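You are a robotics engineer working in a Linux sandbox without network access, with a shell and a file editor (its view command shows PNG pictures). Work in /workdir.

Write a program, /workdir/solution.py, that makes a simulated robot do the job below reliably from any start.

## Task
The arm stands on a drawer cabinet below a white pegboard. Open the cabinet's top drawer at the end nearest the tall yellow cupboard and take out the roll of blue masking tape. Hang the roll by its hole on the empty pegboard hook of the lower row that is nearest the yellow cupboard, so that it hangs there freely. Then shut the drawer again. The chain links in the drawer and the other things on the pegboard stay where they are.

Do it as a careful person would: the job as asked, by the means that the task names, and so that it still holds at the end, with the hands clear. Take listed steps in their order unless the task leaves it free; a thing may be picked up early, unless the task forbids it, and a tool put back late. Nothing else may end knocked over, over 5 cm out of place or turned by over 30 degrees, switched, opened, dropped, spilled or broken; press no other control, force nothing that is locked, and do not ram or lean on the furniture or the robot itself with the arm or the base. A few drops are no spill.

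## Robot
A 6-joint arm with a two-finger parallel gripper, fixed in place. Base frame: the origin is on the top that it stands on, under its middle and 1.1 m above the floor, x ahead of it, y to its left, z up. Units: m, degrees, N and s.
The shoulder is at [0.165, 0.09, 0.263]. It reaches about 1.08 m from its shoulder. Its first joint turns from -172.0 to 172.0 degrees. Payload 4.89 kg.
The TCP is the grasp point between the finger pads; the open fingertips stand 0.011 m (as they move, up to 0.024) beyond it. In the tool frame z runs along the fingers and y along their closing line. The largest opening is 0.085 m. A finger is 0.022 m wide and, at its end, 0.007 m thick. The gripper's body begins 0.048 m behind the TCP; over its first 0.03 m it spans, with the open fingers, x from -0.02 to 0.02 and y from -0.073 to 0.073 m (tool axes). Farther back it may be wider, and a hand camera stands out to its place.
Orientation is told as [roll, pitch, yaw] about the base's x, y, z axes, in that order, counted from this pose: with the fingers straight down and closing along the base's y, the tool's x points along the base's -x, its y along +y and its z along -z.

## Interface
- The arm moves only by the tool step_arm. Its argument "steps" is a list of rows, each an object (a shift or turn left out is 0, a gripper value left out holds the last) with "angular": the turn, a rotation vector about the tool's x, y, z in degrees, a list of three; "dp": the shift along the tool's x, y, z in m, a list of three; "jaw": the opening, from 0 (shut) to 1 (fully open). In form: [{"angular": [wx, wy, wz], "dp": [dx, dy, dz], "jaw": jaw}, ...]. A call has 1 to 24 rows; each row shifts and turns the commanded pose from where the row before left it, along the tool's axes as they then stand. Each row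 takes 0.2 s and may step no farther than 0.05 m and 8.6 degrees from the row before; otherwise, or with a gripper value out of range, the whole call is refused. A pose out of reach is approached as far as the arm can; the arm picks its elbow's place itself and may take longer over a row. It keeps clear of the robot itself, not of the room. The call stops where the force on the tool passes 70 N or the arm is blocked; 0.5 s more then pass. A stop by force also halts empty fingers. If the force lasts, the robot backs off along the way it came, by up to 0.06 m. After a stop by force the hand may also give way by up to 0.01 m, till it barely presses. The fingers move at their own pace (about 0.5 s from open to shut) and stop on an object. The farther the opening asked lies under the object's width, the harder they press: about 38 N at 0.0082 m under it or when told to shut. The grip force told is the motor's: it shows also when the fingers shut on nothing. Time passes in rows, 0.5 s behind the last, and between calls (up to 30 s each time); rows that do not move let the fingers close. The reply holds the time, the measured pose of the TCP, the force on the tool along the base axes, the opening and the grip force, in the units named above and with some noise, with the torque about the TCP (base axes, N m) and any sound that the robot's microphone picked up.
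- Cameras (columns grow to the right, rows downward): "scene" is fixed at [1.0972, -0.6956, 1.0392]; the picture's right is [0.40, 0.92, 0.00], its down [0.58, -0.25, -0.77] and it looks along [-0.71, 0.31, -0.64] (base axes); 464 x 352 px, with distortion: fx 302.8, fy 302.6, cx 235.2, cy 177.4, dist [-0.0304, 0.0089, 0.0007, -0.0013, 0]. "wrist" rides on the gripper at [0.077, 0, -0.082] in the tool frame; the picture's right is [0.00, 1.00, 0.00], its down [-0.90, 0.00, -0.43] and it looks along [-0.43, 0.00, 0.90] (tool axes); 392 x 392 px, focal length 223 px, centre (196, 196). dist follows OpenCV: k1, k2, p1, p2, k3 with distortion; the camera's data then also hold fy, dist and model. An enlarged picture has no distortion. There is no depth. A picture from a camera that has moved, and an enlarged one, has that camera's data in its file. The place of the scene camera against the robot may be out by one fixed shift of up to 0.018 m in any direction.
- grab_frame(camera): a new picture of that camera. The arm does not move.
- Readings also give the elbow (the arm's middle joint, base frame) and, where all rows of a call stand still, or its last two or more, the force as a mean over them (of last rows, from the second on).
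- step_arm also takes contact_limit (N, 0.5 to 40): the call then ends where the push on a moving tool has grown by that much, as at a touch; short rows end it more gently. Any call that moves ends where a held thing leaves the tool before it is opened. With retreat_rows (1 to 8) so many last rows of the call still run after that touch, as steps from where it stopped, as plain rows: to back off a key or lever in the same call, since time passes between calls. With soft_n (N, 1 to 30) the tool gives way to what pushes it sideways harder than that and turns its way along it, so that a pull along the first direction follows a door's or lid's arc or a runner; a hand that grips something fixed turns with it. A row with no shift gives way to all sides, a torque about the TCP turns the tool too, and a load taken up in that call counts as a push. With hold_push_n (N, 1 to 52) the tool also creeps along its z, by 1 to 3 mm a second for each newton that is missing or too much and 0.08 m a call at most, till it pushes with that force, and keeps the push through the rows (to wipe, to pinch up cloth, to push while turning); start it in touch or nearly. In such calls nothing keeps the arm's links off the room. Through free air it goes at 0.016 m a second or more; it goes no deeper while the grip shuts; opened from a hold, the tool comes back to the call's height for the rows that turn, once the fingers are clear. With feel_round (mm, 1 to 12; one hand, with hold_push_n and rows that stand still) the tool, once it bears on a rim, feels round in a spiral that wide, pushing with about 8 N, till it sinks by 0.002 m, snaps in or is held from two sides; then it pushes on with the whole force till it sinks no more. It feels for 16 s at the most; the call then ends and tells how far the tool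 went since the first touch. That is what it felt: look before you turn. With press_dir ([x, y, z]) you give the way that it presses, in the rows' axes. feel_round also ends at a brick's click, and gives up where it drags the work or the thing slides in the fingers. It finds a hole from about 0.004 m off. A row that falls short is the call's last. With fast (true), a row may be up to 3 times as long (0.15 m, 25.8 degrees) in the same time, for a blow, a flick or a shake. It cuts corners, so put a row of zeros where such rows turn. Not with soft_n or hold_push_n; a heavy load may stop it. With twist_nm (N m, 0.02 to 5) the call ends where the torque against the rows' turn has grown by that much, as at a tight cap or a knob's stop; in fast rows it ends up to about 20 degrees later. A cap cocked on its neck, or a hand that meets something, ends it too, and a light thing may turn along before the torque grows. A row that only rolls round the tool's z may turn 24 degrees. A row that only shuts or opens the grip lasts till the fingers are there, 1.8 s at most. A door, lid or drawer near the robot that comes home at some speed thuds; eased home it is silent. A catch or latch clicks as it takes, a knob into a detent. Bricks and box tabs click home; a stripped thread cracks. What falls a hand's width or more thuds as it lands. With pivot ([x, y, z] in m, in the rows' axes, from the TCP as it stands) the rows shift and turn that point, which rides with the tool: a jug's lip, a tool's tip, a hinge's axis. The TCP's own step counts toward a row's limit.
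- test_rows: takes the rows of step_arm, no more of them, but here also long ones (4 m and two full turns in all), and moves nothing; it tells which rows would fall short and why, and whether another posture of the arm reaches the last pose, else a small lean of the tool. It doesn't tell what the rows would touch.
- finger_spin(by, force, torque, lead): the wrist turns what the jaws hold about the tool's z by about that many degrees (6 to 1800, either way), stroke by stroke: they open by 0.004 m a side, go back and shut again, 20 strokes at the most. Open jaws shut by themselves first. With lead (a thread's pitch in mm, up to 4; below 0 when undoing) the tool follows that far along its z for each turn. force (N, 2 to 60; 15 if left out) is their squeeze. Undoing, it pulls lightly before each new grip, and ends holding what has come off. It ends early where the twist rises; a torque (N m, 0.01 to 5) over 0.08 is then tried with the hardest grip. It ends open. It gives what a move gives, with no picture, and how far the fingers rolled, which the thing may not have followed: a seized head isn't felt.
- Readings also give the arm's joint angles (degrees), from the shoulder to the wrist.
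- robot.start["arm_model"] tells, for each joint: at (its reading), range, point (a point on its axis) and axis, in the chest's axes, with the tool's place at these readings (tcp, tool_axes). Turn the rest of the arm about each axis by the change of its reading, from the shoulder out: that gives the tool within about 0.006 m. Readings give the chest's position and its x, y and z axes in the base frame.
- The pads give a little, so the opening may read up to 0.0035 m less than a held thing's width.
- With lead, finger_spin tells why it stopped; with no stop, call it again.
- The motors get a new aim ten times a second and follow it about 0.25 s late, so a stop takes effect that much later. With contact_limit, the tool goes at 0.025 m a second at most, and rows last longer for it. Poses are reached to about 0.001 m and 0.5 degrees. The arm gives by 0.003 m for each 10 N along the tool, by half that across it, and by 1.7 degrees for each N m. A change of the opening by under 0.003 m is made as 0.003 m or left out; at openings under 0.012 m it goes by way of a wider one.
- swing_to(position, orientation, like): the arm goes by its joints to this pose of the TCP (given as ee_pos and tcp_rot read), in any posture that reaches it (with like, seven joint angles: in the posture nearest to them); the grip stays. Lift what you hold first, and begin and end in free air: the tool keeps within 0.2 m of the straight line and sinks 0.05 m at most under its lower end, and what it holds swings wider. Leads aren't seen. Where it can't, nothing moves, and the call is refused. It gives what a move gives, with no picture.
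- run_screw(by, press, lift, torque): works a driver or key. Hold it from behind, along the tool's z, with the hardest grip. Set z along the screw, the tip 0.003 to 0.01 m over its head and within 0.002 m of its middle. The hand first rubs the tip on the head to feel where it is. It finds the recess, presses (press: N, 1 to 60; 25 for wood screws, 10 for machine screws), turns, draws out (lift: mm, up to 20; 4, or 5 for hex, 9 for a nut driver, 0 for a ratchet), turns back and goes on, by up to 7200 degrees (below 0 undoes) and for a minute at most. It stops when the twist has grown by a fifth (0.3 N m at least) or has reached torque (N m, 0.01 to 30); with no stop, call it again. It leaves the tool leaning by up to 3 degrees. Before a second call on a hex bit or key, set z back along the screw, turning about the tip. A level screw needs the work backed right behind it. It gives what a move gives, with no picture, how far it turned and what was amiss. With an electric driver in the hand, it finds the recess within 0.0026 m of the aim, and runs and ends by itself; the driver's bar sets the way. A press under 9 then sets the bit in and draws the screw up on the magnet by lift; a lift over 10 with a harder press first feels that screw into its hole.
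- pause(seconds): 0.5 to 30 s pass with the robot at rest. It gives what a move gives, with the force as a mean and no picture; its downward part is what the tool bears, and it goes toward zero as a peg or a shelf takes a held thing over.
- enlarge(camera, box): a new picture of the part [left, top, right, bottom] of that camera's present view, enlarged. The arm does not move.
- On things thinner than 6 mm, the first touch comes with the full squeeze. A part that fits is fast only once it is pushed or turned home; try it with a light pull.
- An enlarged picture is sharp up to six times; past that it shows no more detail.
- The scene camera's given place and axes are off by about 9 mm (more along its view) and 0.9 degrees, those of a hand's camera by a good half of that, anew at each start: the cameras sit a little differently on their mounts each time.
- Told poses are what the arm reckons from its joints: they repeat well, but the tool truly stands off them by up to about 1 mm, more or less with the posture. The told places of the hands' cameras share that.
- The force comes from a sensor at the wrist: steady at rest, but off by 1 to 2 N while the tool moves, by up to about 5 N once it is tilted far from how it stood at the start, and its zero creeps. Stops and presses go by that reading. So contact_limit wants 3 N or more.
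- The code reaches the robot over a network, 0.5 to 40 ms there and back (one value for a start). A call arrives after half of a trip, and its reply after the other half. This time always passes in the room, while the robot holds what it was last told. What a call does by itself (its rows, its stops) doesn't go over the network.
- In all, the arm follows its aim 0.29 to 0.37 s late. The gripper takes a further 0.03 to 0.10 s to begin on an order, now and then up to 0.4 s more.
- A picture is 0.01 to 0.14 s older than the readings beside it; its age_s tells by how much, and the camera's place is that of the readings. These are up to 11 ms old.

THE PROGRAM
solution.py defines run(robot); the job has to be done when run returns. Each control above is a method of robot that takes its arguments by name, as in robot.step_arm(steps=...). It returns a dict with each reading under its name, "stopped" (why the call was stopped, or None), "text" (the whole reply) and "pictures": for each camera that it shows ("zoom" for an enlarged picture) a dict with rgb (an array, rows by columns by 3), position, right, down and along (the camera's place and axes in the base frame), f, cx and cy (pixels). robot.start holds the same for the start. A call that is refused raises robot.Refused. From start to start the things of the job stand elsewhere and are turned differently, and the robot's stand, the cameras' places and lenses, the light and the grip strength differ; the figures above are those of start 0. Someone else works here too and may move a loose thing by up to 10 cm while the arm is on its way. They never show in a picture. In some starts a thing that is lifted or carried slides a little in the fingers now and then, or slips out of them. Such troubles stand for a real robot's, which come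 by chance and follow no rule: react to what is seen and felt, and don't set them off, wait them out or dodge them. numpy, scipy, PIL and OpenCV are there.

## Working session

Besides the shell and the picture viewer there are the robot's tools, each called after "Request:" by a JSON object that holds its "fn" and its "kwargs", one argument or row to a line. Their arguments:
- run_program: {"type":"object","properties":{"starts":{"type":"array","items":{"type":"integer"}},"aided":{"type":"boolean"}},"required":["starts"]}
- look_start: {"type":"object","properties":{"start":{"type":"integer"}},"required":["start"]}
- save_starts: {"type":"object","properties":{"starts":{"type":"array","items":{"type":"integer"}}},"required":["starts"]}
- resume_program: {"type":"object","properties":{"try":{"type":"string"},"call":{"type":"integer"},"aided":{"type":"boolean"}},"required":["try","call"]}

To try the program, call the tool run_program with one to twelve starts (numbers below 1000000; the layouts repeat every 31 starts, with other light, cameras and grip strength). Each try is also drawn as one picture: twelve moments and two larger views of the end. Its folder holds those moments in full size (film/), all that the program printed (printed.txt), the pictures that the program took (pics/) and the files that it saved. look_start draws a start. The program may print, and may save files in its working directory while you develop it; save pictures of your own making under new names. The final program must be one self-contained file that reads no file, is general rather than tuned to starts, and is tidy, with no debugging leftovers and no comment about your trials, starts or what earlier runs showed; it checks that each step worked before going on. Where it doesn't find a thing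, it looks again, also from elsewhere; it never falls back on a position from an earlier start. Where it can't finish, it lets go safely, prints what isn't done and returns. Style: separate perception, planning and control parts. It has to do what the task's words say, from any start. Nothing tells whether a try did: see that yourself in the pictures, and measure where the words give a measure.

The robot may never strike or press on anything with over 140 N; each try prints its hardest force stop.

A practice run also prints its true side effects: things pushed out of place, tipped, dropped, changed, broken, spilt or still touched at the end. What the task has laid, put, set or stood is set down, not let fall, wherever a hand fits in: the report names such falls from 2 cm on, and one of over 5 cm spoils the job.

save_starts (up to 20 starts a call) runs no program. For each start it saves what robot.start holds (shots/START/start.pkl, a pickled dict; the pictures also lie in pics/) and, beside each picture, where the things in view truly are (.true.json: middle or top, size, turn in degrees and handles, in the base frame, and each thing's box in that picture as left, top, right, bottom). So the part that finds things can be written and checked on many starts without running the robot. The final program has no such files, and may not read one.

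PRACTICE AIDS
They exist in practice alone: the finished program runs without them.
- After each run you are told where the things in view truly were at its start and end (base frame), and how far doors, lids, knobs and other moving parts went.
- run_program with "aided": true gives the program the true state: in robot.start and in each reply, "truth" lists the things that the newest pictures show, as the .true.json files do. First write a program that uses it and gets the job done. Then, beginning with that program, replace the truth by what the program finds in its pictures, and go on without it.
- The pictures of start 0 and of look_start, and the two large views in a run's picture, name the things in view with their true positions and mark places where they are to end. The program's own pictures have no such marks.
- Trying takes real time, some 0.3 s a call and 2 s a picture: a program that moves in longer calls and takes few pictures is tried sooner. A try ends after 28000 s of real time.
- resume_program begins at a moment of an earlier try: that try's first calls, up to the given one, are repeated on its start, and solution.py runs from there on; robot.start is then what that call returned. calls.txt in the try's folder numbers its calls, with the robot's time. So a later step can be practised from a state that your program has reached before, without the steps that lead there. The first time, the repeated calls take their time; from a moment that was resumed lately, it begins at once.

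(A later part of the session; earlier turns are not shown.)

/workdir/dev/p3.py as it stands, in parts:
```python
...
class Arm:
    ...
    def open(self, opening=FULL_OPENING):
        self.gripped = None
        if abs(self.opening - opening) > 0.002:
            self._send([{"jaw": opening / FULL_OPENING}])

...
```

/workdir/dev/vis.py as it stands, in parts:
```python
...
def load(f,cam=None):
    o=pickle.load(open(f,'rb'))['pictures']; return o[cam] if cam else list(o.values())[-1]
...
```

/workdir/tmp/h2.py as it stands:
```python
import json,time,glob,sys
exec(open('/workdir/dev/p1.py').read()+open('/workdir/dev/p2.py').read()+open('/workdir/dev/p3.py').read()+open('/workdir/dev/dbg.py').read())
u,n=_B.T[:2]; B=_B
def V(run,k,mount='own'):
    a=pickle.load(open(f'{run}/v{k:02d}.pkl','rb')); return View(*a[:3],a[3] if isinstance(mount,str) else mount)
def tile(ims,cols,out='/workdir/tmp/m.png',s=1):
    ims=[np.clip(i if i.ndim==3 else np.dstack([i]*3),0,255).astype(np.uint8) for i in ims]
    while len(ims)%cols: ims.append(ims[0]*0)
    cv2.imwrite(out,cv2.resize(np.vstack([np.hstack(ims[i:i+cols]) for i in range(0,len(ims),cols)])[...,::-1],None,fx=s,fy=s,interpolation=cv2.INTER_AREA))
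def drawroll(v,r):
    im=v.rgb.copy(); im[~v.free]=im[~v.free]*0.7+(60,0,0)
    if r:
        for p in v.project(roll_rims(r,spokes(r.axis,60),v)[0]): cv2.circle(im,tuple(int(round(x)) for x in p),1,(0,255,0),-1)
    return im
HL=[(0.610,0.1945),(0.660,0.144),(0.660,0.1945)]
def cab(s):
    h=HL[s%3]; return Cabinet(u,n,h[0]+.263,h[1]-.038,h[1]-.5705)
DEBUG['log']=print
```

Request:
{"fn": "run_program", "kwargs": {
  "starts": [1013,2764,5821,14409,37252,68130,120777,254391,407118,593026,771845,918262]
}}

```text
start 1013: the program ran to its end; ended at 2 s after 4 calls; force stops 0; side effects: none; picture: runs/017_start1013/film.png
truly, at the start (base frame, m): sixth left heavy drawer middle [0.436, -0.426, -0.099], slid to 0.0 (shut 0.0, open 0.35); bottom left tool board hook top [0.266, -0.75, 0.622], turned 135.0 degrees; duct tape middle [0.087, -0.57, 0.585], turned -56.0 degrees; adjustable spanner middle [0.126, -0.637, 0.727], turned 50.0 degrees; pipe wrench middle [-0.136, -0.36, 0.665], turned 64.0 degrees; duct tape middle [-0.254, -0.229, 0.788], turned -56.0 degrees; duct tape middle [-0.254, -0.229, 0.586], turned -56.0 degrees
truly, at the end (base frame, m): sixth left heavy drawer middle [0.436, -0.426, -0.099], slid to 0.0 (shut 0.0, open 0.35); bottom left tool board hook top [0.266, -0.75, 0.622], turned 135.0 degrees; duct tape middle [0.087, -0.57, 0.585], turned -56.0 degrees; adjustable spanner middle [0.126, -0.637, 0.727], turned 50.0 degrees; pipe wrench middle [-0.136, -0.36, 0.665], turned 64.0 degrees
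truly, parts that move: sixth left heavy drawer slides from 0 (shut) to 350 (open) mm: 0 at the start, 0 to 0 on the way, 0 at the end
Not done: find the cabinet and the hook, open the drawer, hang the roll on the hook, shut the drawer (the arm fell short of its goal).
The hand could not get clear (the arm was stopped: stopped in row 5: the arm was blocked (forearm on something outside); the commanded pose is now the measured one).

start 2764: the program ran to its end; ended at 167 s after 110 calls; force stops 0; side effects: none; picture: runs/017_start2764/film.png
truly, at the start (base frame, m): sixth left heavy drawer middle [0.472, -0.462, -0.099], slid to 0.0 (shut 0.0, open 0.35); bottom left tool board hook top [0.301, -0.785, 0.622], turned 135.0 degrees
truly, at the end (base frame, m): sixth left heavy drawer middle [0.472, -0.462, -0.099], slid to -0.0 (shut 0.0, open 0.35); masking tape middle [0.301, -0.786, 0.586], turned -28.0 degrees; bottom left tool board hook top [0.301, -0.785, 0.622], turned 135.0 degrees
truly, parts that move: sixth left heavy drawer slides from 0 (shut) to 350 (open) mm: 0 at the start, 0 to 323.3 on the way, -0 at the end; fifth left heavy drawer slides from 0 (shut) to 350 (open) mm: 0 at the start, 0 to 0 on the way, 0 at the end; fourth left heavy drawer slides from 0 (shut) to 350 (open) mm: 0 at the start, 0 to 0 on the way, 0 at the end
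The roll hangs on the hook and the drawer is shut.

start 5821: the program ran to its end; ended at 169 s after 111 calls; force stops 0; side effects: none; picture: runs/017_start5821/film.png
truly, at the start (base frame, m): sixth left heavy drawer middle [0.436, -0.426, -0.099], slid to 0.0 (shut 0.0, open 0.35); bottom left tool board hook top [0.266, -0.75, 0.622], turned 135.0 degrees
truly, at the end (base frame, m): sixth left heavy drawer middle [0.436, -0.426, -0.099], slid to -0.0 (shut 0.0, open 0.35); masking tape middle [0.265, -0.75, 0.586], turned -34.0 degrees; bottom left tool board hook top [0.266, -0.75, 0.622], turned 135.0 degrees
truly, parts that move: sixth left heavy drawer slides from 0 (shut) to 350 (open) mm: 0 at the start, 0 to 322.2 on the way, -0 at the end; fifth left heavy drawer slides from 0 (shut) to 350 (open) mm: 0 at the start, 0 to 0 on the way, 0 at the end; fourth left heavy drawer slides from 0 (shut) to 350 (open) mm: 0 at the start, 0 to 0 on the way, 0 at the end
The roll hangs on the hook and the drawer is shut.

start 14409: the program ran to its end; ended at 164 s after 111 calls; force stops 0; side effects: none; picture: runs/017_start14409/film.png
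truly, at the start (base frame, m): sixth left heavy drawer middle [0.437, -0.497, -0.099], slid to 0.0 (shut 0.0, open 0.35); bottom left tool board hook top [0.266, -0.821, 0.622], turned 135.0 degrees
truly, at the end (base frame, m): sixth left heavy drawer middle [0.437, -0.497, -0.099], slid to 0.0 (shut 0.0, open 0.35); masking tape middle [0.266, -0.821, 0.586], turned -34.0 degrees; bottom left tool board hook top [0.266, -0.821, 0.622], turned 135.0 degrees
truly, parts that move: sixth left heavy drawer slides from 0 (shut) to 350 (open) mm: 0 at the start, 0 to 324.2 on the way, 0 at the end; fifth left heavy drawer slides from 0 (shut) to 350 (open) mm: 0 at the start, 0 to 0 on the way, 0 at the end; fourth left heavy drawer slides from 0 (shut) to 350 (open) mm: 0 at the start, 0 to 0 on the way, 0 at the end
The roll hangs on the hook and the drawer is shut.

start 37252: the program ran to its end; ended at 174 s after 111 calls; force stops 0; side effects: none; picture: runs/017_start37252/film.png
truly, at the start (base frame, m): sixth left heavy drawer middle [0.437, -0.426, -0.099], slid to 0.0 (shut 0.0, open 0.35); bottom left tool board hook top [0.266, -0.75, 0.622], turned 135.0 degrees
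truly, at the end (base frame, m): sixth left heavy drawer middle [0.437, -0.426, -0.099], slid to -0.0 (shut 0.0, open 0.35); masking tape middle [0.265, -0.751, 0.586], turned -35.0 degrees; bottom left tool board hook top [0.266, -0.75, 0.622], turned 135.0 degrees
truly, parts that move: sixth left heavy drawer slides from 0 (shut) to 350 (open) mm: 0 at the start, 0 to 322.9 on the way, -0 at the end; fifth left heavy drawer slides from 0 (shut) to 350 (open) mm: 0 at the start, 0 to 0 on the way, 0 at the end; fourth left heavy drawer slides from 0 (shut) to 350 (open) mm: 0 at the start, 0 to 0 on the way, 0 at the end
The roll hangs on the hook and the drawer is shut.

start 68130: the program ran to its end; ended at 172 s after 112 calls; force stops 0; side effects: none; picture: runs/017_start68130/film.png
truly, at the start (base frame, m): sixth left heavy drawer middle [0.472, -0.462, -0.099], slid to 0.0 (shut 0.0, open 0.35); bottom left tool board hook top [0.301, -0.785, 0.622], turned 135.0 degrees
truly, at the end (base frame, m): sixth left heavy drawer middle [0.472, -0.462, -0.099], slid to -0.0 (shut 0.0, open 0.35); masking tape middle [0.298, -0.787, 0.586], turned -33.0 degrees; bottom left tool board hook top [0.301, -0.785, 0.622], turned 135.0 degrees
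truly, parts that move: sixth left heavy drawer slides from 0 (shut) to 350 (open) mm: 0 at the start, 0 to 322.4 on the way, -0 at the end; fifth left heavy drawer slides from 0 (shut) to 350 (open) mm: 0 at the start, 0 to 0 on the way, 0 at the end; fourth left heavy drawer slides from 0 (shut) to 350 (open) mm: 0 at the start, 0 to 0 on the way, 0 at the end
The roll hangs on the hook and the drawer is shut.

start 120777: the program ran to its end; ended at 211 s after 144 calls; force stops 0; side effects: none; picture: runs/017_start120777/film.png
truly, at the start (base frame, m): sixth left heavy drawer middle [0.436, -0.497, -0.099], slid to 0.0 (shut 0.0, open 0.35); bottom left tool board hook top [0.266, -0.821, 0.622], turned 135.0 degrees
truly, at the end (base frame, m): sixth left heavy drawer middle [0.436, -0.497, -0.099], slid to -0.0 (shut 0.0, open 0.35); masking tape middle [0.258, -0.83, 0.585], turned 136.0 degrees; bottom left tool board hook top [0.266, -0.821, 0.622], turned 135.0 degrees
truly, parts that move: sixth left heavy drawer slides from 0 (shut) to 350 (open) mm: 0 at the start, 0 to 323.7 on the way, -0 at the end; fifth left heavy drawer slides from 0 (shut) to 350 (open) mm: 0 at the start, 0 to 0 on the way, 0 at the end; fourth left heavy drawer slides from 0 (shut) to 350 (open) mm: 0 at the start, 0 to 0 on the way, 0 at the end
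Setback: the fingers lost their hold.
Setback: the fingers did not get round the roll's wall.
The roll hangs on the hook and the drawer is shut.

start 254391: the program ran to its end; ended at 191 s after 128 calls; force stops 0; side effects: none; picture: runs/017_start254391/film.png
truly, at the start (base frame, m): sixth left heavy drawer middle [0.472, -0.462, -0.099], slid to 0.0 (shut 0.0, open 0.35); bottom left tool board hook top [0.301, -0.785, 0.622], turned 135.0 degrees
truly, at the end (base frame, m): sixth left heavy drawer middle [0.472, -0.462, -0.099], slid to 0.0 (shut 0.0, open 0.35); masking tape middle [0.299, -0.786, 0.586], turned -32.0 degrees; bottom left tool board hook top [0.301, -0.785, 0.622], turned 135.0 degrees
truly, parts that move: sixth left heavy drawer slides from 0 (shut) to 350 (open) mm: 0 at the start, 0 to 321.6 on the way, 0 at the end; fifth left heavy drawer slides from 0 (shut) to 350 (open) mm: 0 at the start, 0 to 0 on the way, 0 at the end; fourth left heavy drawer slides from 0 (shut) to 350 (open) mm: 0 at the start, 0 to 0 on the way, 0 at the end
Setback: the fingers lost their hold.
The roll hangs on the hook and the drawer is shut.

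start 407118: the program ran to its end; ended at 188 s after 128 calls; force stops 0; side effects: none; picture: runs/017_start407118/film.png
truly, at the start (base frame, m): sixth left heavy drawer middle [0.472, -0.461, -0.099], slid to 0.0 (shut 0.0, open 0.35); bottom left tool board hook top [0.301, -0.785, 0.622], turned 135.0 degrees
truly, at the end (base frame, m): sixth left heavy drawer middle [0.472, -0.461, -0.099], slid to -0.0 (shut 0.0, open 0.35); masking tape middle [0.295, -0.79, 0.585], turned -31.0 degrees; bottom left tool board hook top [0.301, -0.785, 0.622], turned 135.0 degrees
truly, parts that move: sixth left heavy drawer slides from 0 (shut) to 350 (open) mm: 0 at the start, 0 to 323.4 on the way, -0 at the end; fifth left heavy drawer slides from 0 (shut) to 350 (open) mm: 0 at the start, 0 to 0 on the way, 0 at the end; fourth left heavy drawer slides from 0 (shut) to 350 (open) mm: 0 at the start, 0 to 0 on the way, 0 at the end
Setback: the fingers lost their hold.
The roll hangs on the hook and the drawer is shut.

start 593026: the program ran to its end; ended at 170 s after 109 calls; force stops 0; side effects: none; picture: runs/017_start593026/film.png
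truly, at the start (base frame, m): sixth left heavy drawer middle [0.437, -0.497, -0.099], slid to 0.0 (shut 0.0, open 0.35); bottom left tool board hook top [0.266, -0.821, 0.622], turned 135.0 degrees
truly, at the end (base frame, m): sixth left heavy drawer middle [0.437, -0.497, -0.099], slid to -0.0 (shut 0.0, open 0.35); masking tape middle [0.263, -0.823, 0.586], turned -34.0 degrees; bottom left tool board hook top [0.266, -0.821, 0.622], turned 135.0 degrees
truly, parts that move: sixth left heavy drawer slides from 0 (shut) to 350 (open) mm: 0 at the start, 0 to 322.1 on the way, -0 at the end; fifth left heavy drawer slides from 0 (shut) to 350 (open) mm: 0 at the start, 0 to 0 on the way, 0 at the end; fourth left heavy drawer slides from 0 (shut) to 350 (open) mm: 0 at the start, 0 to 0 on the way, 0 at the end
The roll hangs on the hook and the drawer is shut.

start 771845: the program ran to its end; ended at 166 s after 110 calls; force stops 0; side effects: none; picture: runs/017_start771845/film.png
truly, at the start (base frame, m): sixth left heavy drawer middle [0.437, -0.497, -0.099], slid to 0.0 (shut 0.0, open 0.35); bottom left tool board hook top [0.266, -0.821, 0.622], turned 135.0 degrees; duct tape middle [0.087, -0.641, 0.585], turned -56.0 degrees; adjustable spanner middle [0.126, -0.708, 0.727], turned 50.0 degrees; pipe wrench middle [-0.135, -0.431, 0.665], turned 64.0 degrees
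truly, at the end (base frame, m): sixth left heavy drawer middle [0.437, -0.497, -0.099], slid to -0.0 (shut 0.0, open 0.35); masking tape middle [0.266, -0.821, 0.587], turned 67.0 degrees; bottom left tool board hook top [0.266, -0.821, 0.622], turned 135.0 degrees
truly, parts that move: sixth left heavy drawer slides from 0 (shut) to 350 (open) mm: 0 at the start, 0 to 323.9 on the way, -0 at the end; fifth left heavy drawer slides from 0 (shut) to 350 (open) mm: 0 at the start, 0 to 0 on the way, 0 at the end; fourth left heavy drawer slides from 0 (shut) to 350 (open) mm: 0 at the start, 0 to 0 on the way, 0 at the end
The roll hangs on the hook and the drawer is shut.

start 918262: the program ran to its end; ended at 167 s after 112 calls; force stops 0; side effects: none; picture: runs/017_start918262/film.png
truly, at the start (base frame, m): sixth left heavy drawer middle [0.472, -0.462, -0.099], slid to 0.0 (shut 0.0, open 0.35); bottom left tool board hook top [0.301, -0.785, 0.622], turned 135.0 degrees; duct tape middle [0.122, -0.605, 0.585], turned -56.0 degrees; pipe wrench middle [-0.1, -0.396, 0.665], turned 64.0 degrees; adjustable spanner middle [0.161, -0.672, 0.727], turned 50.0 degrees
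truly, at the end (base frame, m): sixth left heavy drawer middle [0.472, -0.462, -0.099], slid to 0.0 (shut 0.0, open 0.35); masking tape middle [0.3, -0.786, 0.586], turned -34.0 degrees; bottom left tool board hook top [0.301, -0.785, 0.622], turned 135.0 degrees
truly, parts that move: sixth left heavy drawer slides from 0 (shut) to 350 (open) mm: 0 at the start, 0 to 323.6 on the way, 0 at the end; fifth left heavy drawer slides from 0 (shut) to 350 (open) mm: 0 at the start, 0 to 0 on the way, 0 at the end; fourth left heavy drawer slides from 0 (shut) to 350 (open) mm: 0 at the start, 0 to 0 on the way, 0 at the end
The roll hangs on the hook and the drawer is shut.
```

View /workdir/runs/017_start1013/film.png

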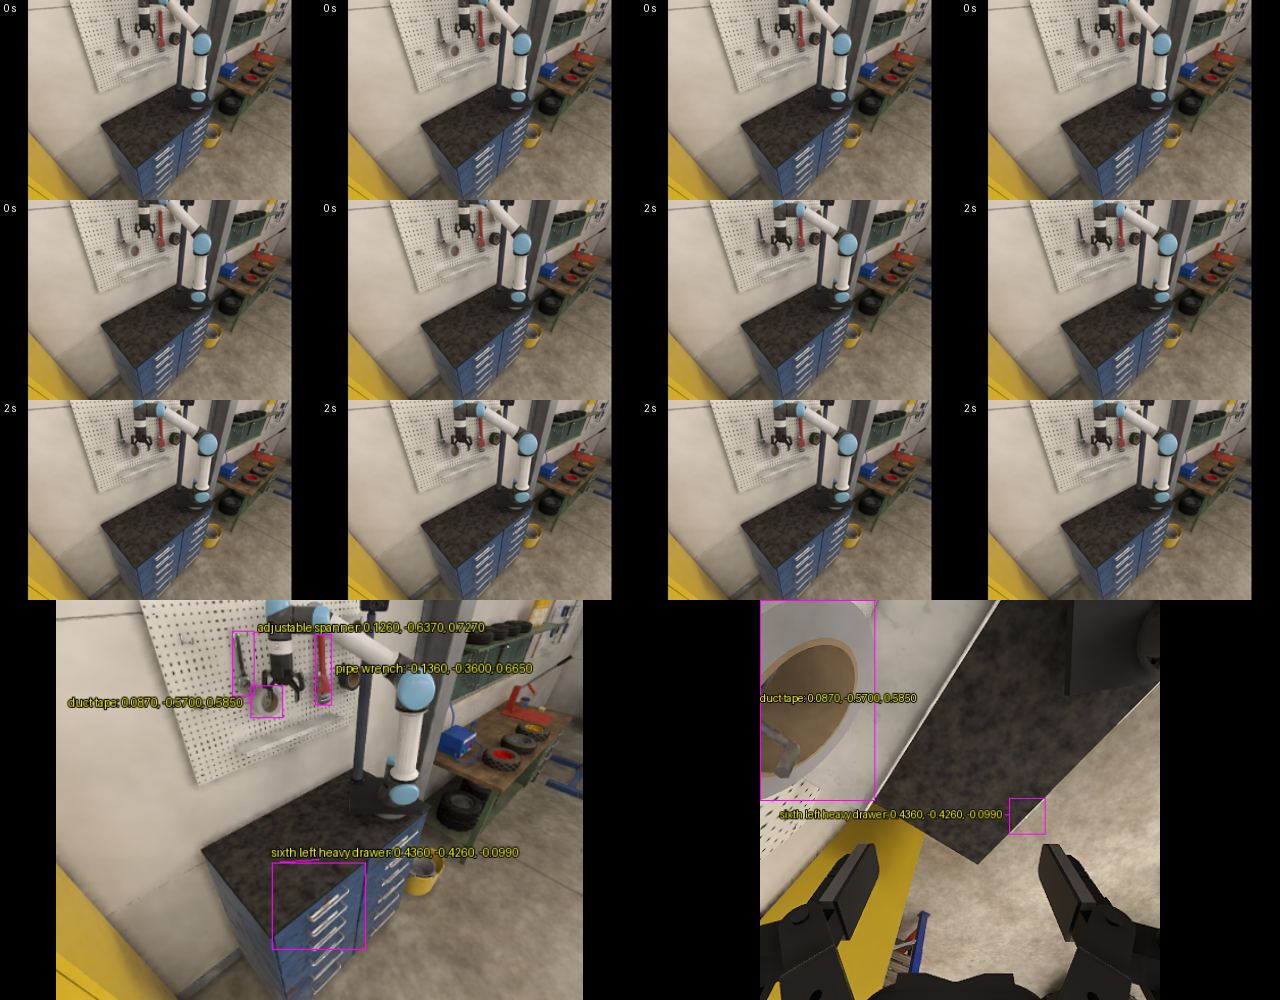

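Request:
{"fn": "save_starts", "kwargs": {
  "starts": [1013,1014,1015,1016,1017,1018,1019,1020,1021,1022,1023,1024,1025,1026,1027,1028,1029,1030,1031,1032]
}}

```text
shots/1013: start.pkl, pics/000_scene.true.json, pics/000_wrist.true.json
shots/1014: start.pkl, pics/000_scene.true.json, pics/000_wrist.true.json
shots/1015: start.pkl, pics/000_scene.true.json, pics/000_wrist.true.json
shots/1016: start.pkl, pics/000_scene.true.json, pics/000_wrist.true.json
shots/1017: start.pkl, pics/000_scene.true.json, pics/000_wrist.true.json
shots/1018: start.pkl, pics/000_scene.true.json, pics/000_wrist.true.json
shots/1019: start.pkl, pics/000_scene.true.json, pics/000_wrist.true.json
shots/1020: start.pkl, pics/000_scene.true.json, pics/000_wrist.true.json
shots/1021: start.pkl, pics/000_scene.true.json, pics/000_wrist.true.json
shots/1022: start.pkl, pics/000_scene.true.json, pics/000_wrist.true.json
shots/1023: start.pkl, pics/000_scene.true.json, pics/000_wrist.true.json
shots/1024: start.pkl, pics/000_scene.true.json, pics/000_wrist.true.json
shots/1025: start.pkl, pics/000_scene.true.json, pics/000_wrist.true.json
shots/1026: start.pkl, pics/000_scene.true.json, pics/000_wrist.true.json
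shots/1027: start.pkl, pics/000_scene.true.json, pics/000_wrist.true.json
shots/1028: start.pkl, pics/000_scene.true.json, pics/000_wrist.true.json
shots/1029: start.pkl, pics/000_scene.true.json, pics/000_wrist.true.json
shots/1030: start.pkl, pics/000_scene.true.json, pics/000_wrist.true.json
shots/1031: start.pkl, pics/000_scene.true.json, pics/000_wrist.true.json
shots/1032: start.pkl, pics/000_scene.true.json, pics/000_wrist.true.json
```

```bash
cd /workdir && cut -c1-400 runs/017_start1013/calls.txt; ls runs/017_start1013/pics; cat tmp/t2.py; ls runs/017_start120777/pics | tr '\n' ' '
```

```text
1 0.0 s grab_frame
2 0.9 s step_arm
3 0.9 s test_rows
4 2.4 s step_arm
000_scene.json
000_scene.png
000_wrist.json
000_wrist.png
001_wrist.json
001_wrist.png
exec(open('tmp/h2.py').read())
import os
for s in sorted(int(x) for x in os.listdir('shots')):
    o=pickle.load(open(f'shots/{s}/start.pkl','rb')); T=cab(s)
    v=View(o['pictures']['wrist'],pose_of(o),o['grip_width']); b=cupboard_bearing([v]); c=None if b is None else find_cabinet([v],b)
    e=None if c is None else np.array([np.degrees(np.arctan2(c.along@n,c.along@u)),c.out@n-1,c.point(c.end,c.front,0)@u-T.end,c.point(c.end,c.front,0)@n-T.front,c.back-T.back]).round(3)
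    if e is None or (np.abs(e)>(1,.1,.03,.02,.25)).any() or abs(b@n)>.5: print(s,(pose_of(o)[0]@B).round(2),None if b is None else round(np.degrees(np.arctan2(b@n,b@u))),e)
000_scene.json 000_scene.png 000_wrist.json 000_wrist.png 001_wrist.json 001_wrist.png 005_wrist.json 005_wrist.png 010_wrist.json 010_wrist.png 015_wrist.json 015_wrist.png 019_wrist.json 019_wrist.png 024_wrist.json 024_wrist.png 028_wrist.json 028_wrist.png 033_zoom.json 033_zoom.png 037_zoom.json 037_zoom.png 042_zoom.json 042_zoom.png 048_wrist.json 048_wrist.png 052_wrist.json 052_wrist.png 075_wrist.json 075_wrist.png 081_wrist.json 081_wrist.png 087_wrist.json 087_wrist.png 095_wrist.json 095_wrist.png 101_wrist.json 101_wrist.png 107_wrist.json 107_wrist.png 114_wrist.json 114_wrist.png 121_wrist.json 121_wrist.png 127_wrist.json 127_wrist.png 130_wrist.json 130_wrist.png 135_wrist.json 135_wrist.png 138_wrist.json 138_wrist.png 142_wrist.json 142_wrist.png 151_wrist.json 151_wrist.png 
```

```bash
cd /workdir && python3 - <<'E'
import pickle,glob,os,numpy as np
for s in sorted(int(os.path.basename(p)) for p in glob.glob('shots/*')):
    d=pickle.load(open(f'shots/{s}/start.pkl','rb'))
    p=np.array(d['ee_pos']);
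    k=[x for x in d if 'joint' in x][0]
    print(s,np.round(p,3),'u,n',np.round([(p[0]-p[1])/2**.5,(p[0]+p[1])/2**.5],3),d['tcp_rot'],d[k],d['elbow'])
E
ls runs/017* | head -30
```

```text
0 [ 0.36  -0.145  0.734] u,n [0.357 0.152] [0.0, 0.0, 0.1] [-49.5, -7.6, 0.0, 49.4, 41.8, 90.0, -49.6] [0.0289, 0.0471, 0.684]
1 [ 0.303 -0.242  0.692] u,n [0.385 0.043] [0.0, 0.0, 0.0] [-67.8, -11.2, 0.0, 60.9, 49.6, 90.0, -67.8] [0.0349, 0.0791, 0.6801]
2 [ 0.138 -0.454  0.691] u,n [ 0.419 -0.223] [0.1, 0.0, 0.1] [-97.1, 4.9, 0.0, 46.1, 50.9, 90.0, -97.2] [0.0619, -0.0369, 0.6859]
3 [ 0.384 -0.053  0.691] u,n [0.309 0.234] [0.0, 0.0, 0.0] [-33.3, -13.1, 0.0, 62.2, 49.1, 90.0, -33.3] [-0.0172, 0.0592, 0.677]
4 [ 0.388 -0.01   0.691] u,n [0.282 0.267] [0.0, 0.0, 0.0] [-25.9, -13.1, 0.0, 62.2, 49.1, 90.0, -25.9] [-0.0241, 0.0481, 0.6771]
5 [ 0.374 -0.104  0.692] u,n [0.338 0.191] [0.0, 0.0, 0.0] [-42.2, -12.8, 0.0, 62.0, 49.2, 90.0, -42.2] [-0.0052, 0.069, 0.6769]
6 [ 0.381 -0.075  0.692] u,n [0.323 0.216] [0.0, 0.0, 0.0] [-37.2, -13.0, 0.0, 62.1, 49.1, 90.0, -37.2] [-0.0122, 0.0629, 0.6771]
7 [ 0.315 -0.226  0.714] u,n [0.383 0.063] [0.0, 0.0, 0.0] [-64.7, -9.1, 0.0, 54.8, 45.7, 90.0, -64.7] [0.0381, 0.0641, 0.6831]
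8 [ 0.314 -0.228  0.73 ] u,n [0.383 0.061] [0.0, 0.0, 0.0] [-65.0, -7.1, 0.0, 50.1, 42.9, 90.0, -65.0] [0.0439, 0.0511, 0.6851]
9 [0.477 0.071 0.533] u,n [0.287 0.387] [0.1, -0.1, 0.0] [-8.9, -10.8, 0.0, 86.9, 76.1, 89.9, -8.9] [-0.0181, 0.019, 0.6798]
10 [ 0.228 -0.314  0.752] u,n [ 0.383 -0.061] [0.0, 0.1, 0.0] [-83.9, -2.1, 0.0, 40.8, 38.7, 90.1, -83.9] [0.065, 0.016, 0.6879]
11 [ 0.341 -0.33   0.692] u,n [0.474 0.008] [0.0, 0.0, 0.0] [-67.6, 0.9, 0.0, 50.3, 51.2, 90.0, -67.6] [0.0691, -0.003, 0.6879]
12 [ 0.364 -0.136  0.726] u,n [0.353 0.162] [0.0, 0.0, 0.0] [-47.8, -8.8, 0.0, 52.2, 43.4, 90.0, -47.8] [0.0211, 0.0531, 0.683]
13 [ 0.384 -0.058  0.721] u,n [0.312 0.23 ] [0.1, 0.0, 0.1] [-34.3, -9.8, 0.0, 53.9, 44.0, 89.9, -34.3] [0.0039, 0.0471, 0.682]
14 [ 0.334 -0.197  0.718] u,n [0.376 0.097] [0.0, -0.1, 0.0] [-59.2, -9.1, 0.0, 54.1, 45.0, 89.9, -59.1] [0.0309, 0.0621, 0.683]
15 [ 0.407 -0.156  0.692] u,n [0.398 0.178] [0.0, 0.0, 0.0] [-44.8, -6.4, 0.0, 57.0, 50.7, 90.0, -44.8] [0.0309, 0.038, 0.6849]
16 [ 0.375 -0.101  0.692] u,n [0.336 0.193] [-0.1, 0.0, 0.0] [-41.7, -12.8, 0.0, 62.0, 49.2, 90.0, -41.7] [-0.0059, 0.0679, 0.6769]
17 [ 0.322 -0.216  0.691] u,n [0.381 0.076] [0.1, 0.0, 0.0] [-62.7, -11.6, 0.0, 61.2, 49.5, 89.9, -62.7] [0.027, 0.079, 0.6791]
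18 [0.388 0.017 0.721] u,n [0.262 0.286] [0.0, 0.0, 0.0] [-21.2, -10.1, 0.0, 54.3, 44.2, 90.0, -21.2] [-0.0069, 0.033, 0.6821]
19 [ 0.078 -0.555  0.692] u,n [ 0.447 -0.337] [0.0, 0.0, 0.0] [-102.1, 22.5, 0.0, 22.3, 44.8, 90.0, -102.1] [0.0332, -0.1599, 0.6559]
20 [ 0.34  -0.186  0.692] u,n [0.372 0.108] [-0.1, 0.1, 0.1] [-57.1, -12.1, 0.0, 61.4, 49.4, 90.1, -57.2] [0.0179, 0.078, 0.6789]
21 [0.386 0.031 0.692] u,n [0.251 0.295] [0.0, 0.0, 0.0] [-18.7, -13.2, 0.0, 62.2, 49.0, 90.0, -18.7] [-0.0299, 0.0381, 0.6769]
22 [ 0.234 -0.31   0.692] u,n [ 0.384 -0.054] [-0.1, 0.0, 0.0] [-82.9, -9.7, 0.0, 59.6, 50.0, 90.0, -82.9] [0.0581, 0.0721, 0.6818]
23 [0.387 0.024 0.692] u,n [0.257 0.29 ] [0.1, -0.1, 0.1] [-20.1, -13.2, 0.0, 62.3, 49.1, 89.9, -20.2] [-0.0291, 0.04, 0.6769]
24 [ 0.338 -0.19   0.727] u,n [0.373 0.104] [0.1, 0.0, -0.1] [-57.9, -8.1, 0.0, 51.4, 43.2, 89.9, -57.7] [0.0341, 0.0541, 0.6839]
25 [ 0.209 -0.427  0.692] u,n [ 0.45  -0.154] [0.0, -0.2, 0.0] [-88.0, 3.6, 0.0, 47.5, 51.1, 89.8, -88.0] [0.068, -0.026, 0.6871]
26 [ 0.122 -0.458  0.692] u,n [ 0.41  -0.237] [0.0, 0.0, 0.0] [-99.1, 5.2, 0.0, 45.6, 50.8, 90.0, -99.1] [0.061, -0.0389, 0.6859]
27 [ 0.387 -0.028  0.728] u,n [0.294 0.253] [0.0, -0.1, 0.0] [-29.1, -9.2, 0.0, 52.2, 43.0, 90.0, -29.2] [0.004, 0.0389, 0.6829]
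28 [0.44  0.014 0.692] u,n [0.301 0.321] [0.0, -0.2, 0.1] [-18.6, -6.5, 0.0, 57.1, 50.8, 89.9, -18.6] [0.017, 0.0219, 0.685]
29 [ 0.306 -0.239  0.716] u,n [0.385 0.047] [0.0, 0.0, 0.0] [-67.2, -8.6, 0.0, 54.1, 45.4, 90.0, -67.2] [0.042, 0.0611, 0.683]
30 [0.385 0.048 0.692] u,n [0.238 0.306] [-0.1, 0.0, -0.1] [-15.6, -13.1, 0.0, 62.1, 49.1, 90.1, -15.5] [-0.0309, 0.033, 0.6769]
31 [ 0.286 -0.262  0.715] u,n [0.388 0.017] [0.0, 0.0, 0.0] [-72.0, -8.4, 0.0, 54.3, 45.9, 90.0, -72.0] [0.0471, 0.0609, 0.6832]
32 [0.388 0.009 0.692] u,n [0.268 0.281] [0.0, -0.1, 0.0] [-22.5, -13.2, 0.0, 62.3, 49.1, 90.0, -22.5] [-0.0268, 0.0439, 0.6771]
33 [ 0.126 -0.458  0.691] u,n [ 0.412 -0.235] [0.1, -0.1, 0.0] [-98.7, 5.2, 0.0, 45.7, 50.8, 89.9, -98.7] [0.061, -0.039, 0.6858]
34 [ 0.371 -0.114  0.737] u,n [0.343 0.181] [0.0, 0.0, 0.0] [-44.1, -7.4, 0.0, 48.6, 41.2, 90.0, -44.1] [0.025, 0.0431, 0.6839]
35 [ 0.222 -0.419  0.692] u,n [ 0.453 -0.14 ] [0.0, 0.0, 0.1] [-86.2, 3.3, 0.0, 47.8, 51.1, 90.0, -86.3] [0.0691, -0.0239, 0.6872]
36 [ 0.223 -0.433  0.692] u,n [ 0.464 -0.149] [-0.1, 0.0, 0.0] [-86.3, 5.2, 0.0, 45.6, 50.9, 90.0, -86.3] [0.0701, -0.0381, 0.686]
37 [0.386 0.04  0.692] u,n [0.245 0.301] [0.0, 0.0, 0.0] [-17.1, -13.1, 0.0, 62.2, 49.0, 90.0, -17.1] [-0.03, 0.0349, 0.6769]
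38 [0.47  0.035 0.532] u,n [0.308 0.357] [0.0, -0.1, 0.1] [-14.1, -12.4, 0.0, 88.1, 75.8, 90.0, -14.2] [-0.027, 0.0289, 0.678]
39 [ 0.385 -0.049  0.692] u,n [0.307 0.238] [0.0, 0.0, 0.0] [-32.6, -13.1, 0.0, 62.1, 49.1, 90.0, -32.6] [-0.0172, 0.0579, 0.6771]
1013 [ 0.102 -0.463  0.692] u,n [ 0.4   -0.255] [-0.1, 0.1, 0.0] [-101.5, 5.6, 0.0, 45.1, 50.8, 90.0, -101.5] [0.059, -0.042, 0.686]
1014 [ 0.37  -0.116  0.691] u,n [0.344 0.18 ] [0.0, 0.0, 0.0] [-44.3, -12.7, 0.0, 62.0, 49.2, 90.0, -44.3] [-0.0018, 0.07, 0.6782]
1015 [ 0.306 -0.24   0.718] u,n [0.386 0.047] [-0.3, 0.0, 0.1] [-67.2, -8.5, 0.0, 53.7, 45.4, 90.1, -67.3] [0.0421, 0.061, 0.6831]
1016 [ 0.22  -0.32   0.692] u,n [ 0.382 -0.071] [0.1, 0.0, 0.0] [-85.5, -9.3, 0.0, 59.4, 50.1, 90.0, -85.5] [0.0621, 0.0691, 0.682]
1017 [ 0.186 -0.436  0.713] u,n [ 0.44  -0.177] [0.0, 0.0, 0.0] [-91.1, 6.7, 0.0, 39.7, 46.4, 90.0, -91.1] [0.066, -0.0501, 0.685]
1018 [ 0.379 -0.083  0.733] u,n [0.327 0.209] [0.0, 0.0, 0.0] [-38.6, -8.3, 0.0, 50.3, 42.1, 90.0, -38.6] [0.016, 0.044, 0.684]
1019 [ 0.383 -0.063  0.724] u,n [0.316 0.226] [0.0, -0.1, 0.1] [-35.1, -9.6, 0.0, 53.3, 43.8, 90.0, -35.2] [0.0061, 0.0459, 0.682]
1020 [ 0.156 -0.453  0.691] u,n [ 0.43 -0.21] [0.0, 0.0, 0.0] [-94.9, 5.2, 0.0, 45.7, 50.9, 90.0, -94.9] [0.0639, -0.039, 0.6859]
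1021 [0.384 0.055 0.692] u,n [0.233 0.31 ] [0.0, 0.0, 0.0] [-14.5, -13.0, 0.0, 62.1, 49.0, 90.0, -14.5] [-0.031, 0.0309, 0.6771]
1022 [ 0.386 -0.044  0.691] u,n [0.304 0.242] [0.0, 0.1, 0.0] [-31.7, -13.1, 0.0, 62.2, 49.1, 90.0, -31.7] [-0.0179, 0.0561, 0.677]
1023 [ 0.268 -0.281  0.727] u,n [ 0.388 -0.009] [0.0, 0.0, 0.0] [-76.1, -6.5, 0.0, 50.3, 43.7, 90.0, -76.1] [0.055, 0.0492, 0.685]
1024 [0.471 0.035 0.532] u,n [0.308 0.357] [0.1, 0.1, -0.1] [-14.2, -12.2, 0.0, 88.1, 75.8, 89.9, -14.1] [-0.026, 0.0293, 0.678]
1025 [ 0.333 -0.199  0.692] u,n [0.376 0.095] [0.0, -0.1, 0.0] [-59.4, -12.0, 0.0, 61.4, 49.5, 90.0, -59.4] [0.0208, 0.079, 0.6788]
1026 [ 0.387 -0.016  0.692] u,n [0.285 0.263] [0.0, -0.2, 0.0] [-27.0, -13.2, 0.0, 62.2, 49.1, 89.9, -26.9] [-0.0229, 0.0502, 0.677]
1027 [ 0.189 -0.435  0.692] u,n [ 0.441 -0.174] [0.0, 0.0, 0.0] [-90.7, 3.9, 0.0, 47.0, 50.9, 90.0, -90.7] [0.0669, -0.0289, 0.687]
1028 [ 0.215 -0.323  0.692] u,n [ 0.38  -0.076] [0.2, 0.2, 0.1] [-86.2, -9.2, 0.0, 59.2, 49.9, 90.2, -86.2] [0.0621, 0.0679, 0.6829]
1029 [ 0.388 -0.004  0.692] u,n [0.277 0.271] [0.0, -0.2, 0.0] [-24.8, -13.3, 0.0, 62.2, 49.1, 90.0, -24.8] [-0.0259, 0.047, 0.6769]
1030 [ 0.382 -0.059  0.692] u,n [0.312 0.229] [0.0, 0.0, 0.0] [-34.6, -13.1, 0.0, 62.2, 49.0, 90.0, -34.5] [-0.0159, 0.061, 0.6769]
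1031 [ 0.135 -0.544  0.692] u,n [ 0.48  -0.289] [0.0, 0.0, 0.0] [-96.3, 20.9, 0.0, 24.7, 45.7, 90.0, -96.3] [0.0502, -0.1521, 0.66]
1032 [ 0.252 -0.295  0.73 ] u,n [ 0.387 -0.03 ] [0.0, 0.0, 0.0] [-79.3, -5.7, 0.0, 48.9, 43.2, 90.0, -79.3] [0.059, 0.0429, 0.686]
runs/017_start1013:
calls.txt
film
film.png
pics
printed.txt
solution.py

runs/017_start120777:
calls.txt
film
film.png
pics
printed.txt
solution.py

runs/017_start14409:
calls.txt
film
film.png
pics
printed.txt
solution.py

runs/017_start254391:
calls.txt
film
film.png
pics
printed.txt
```

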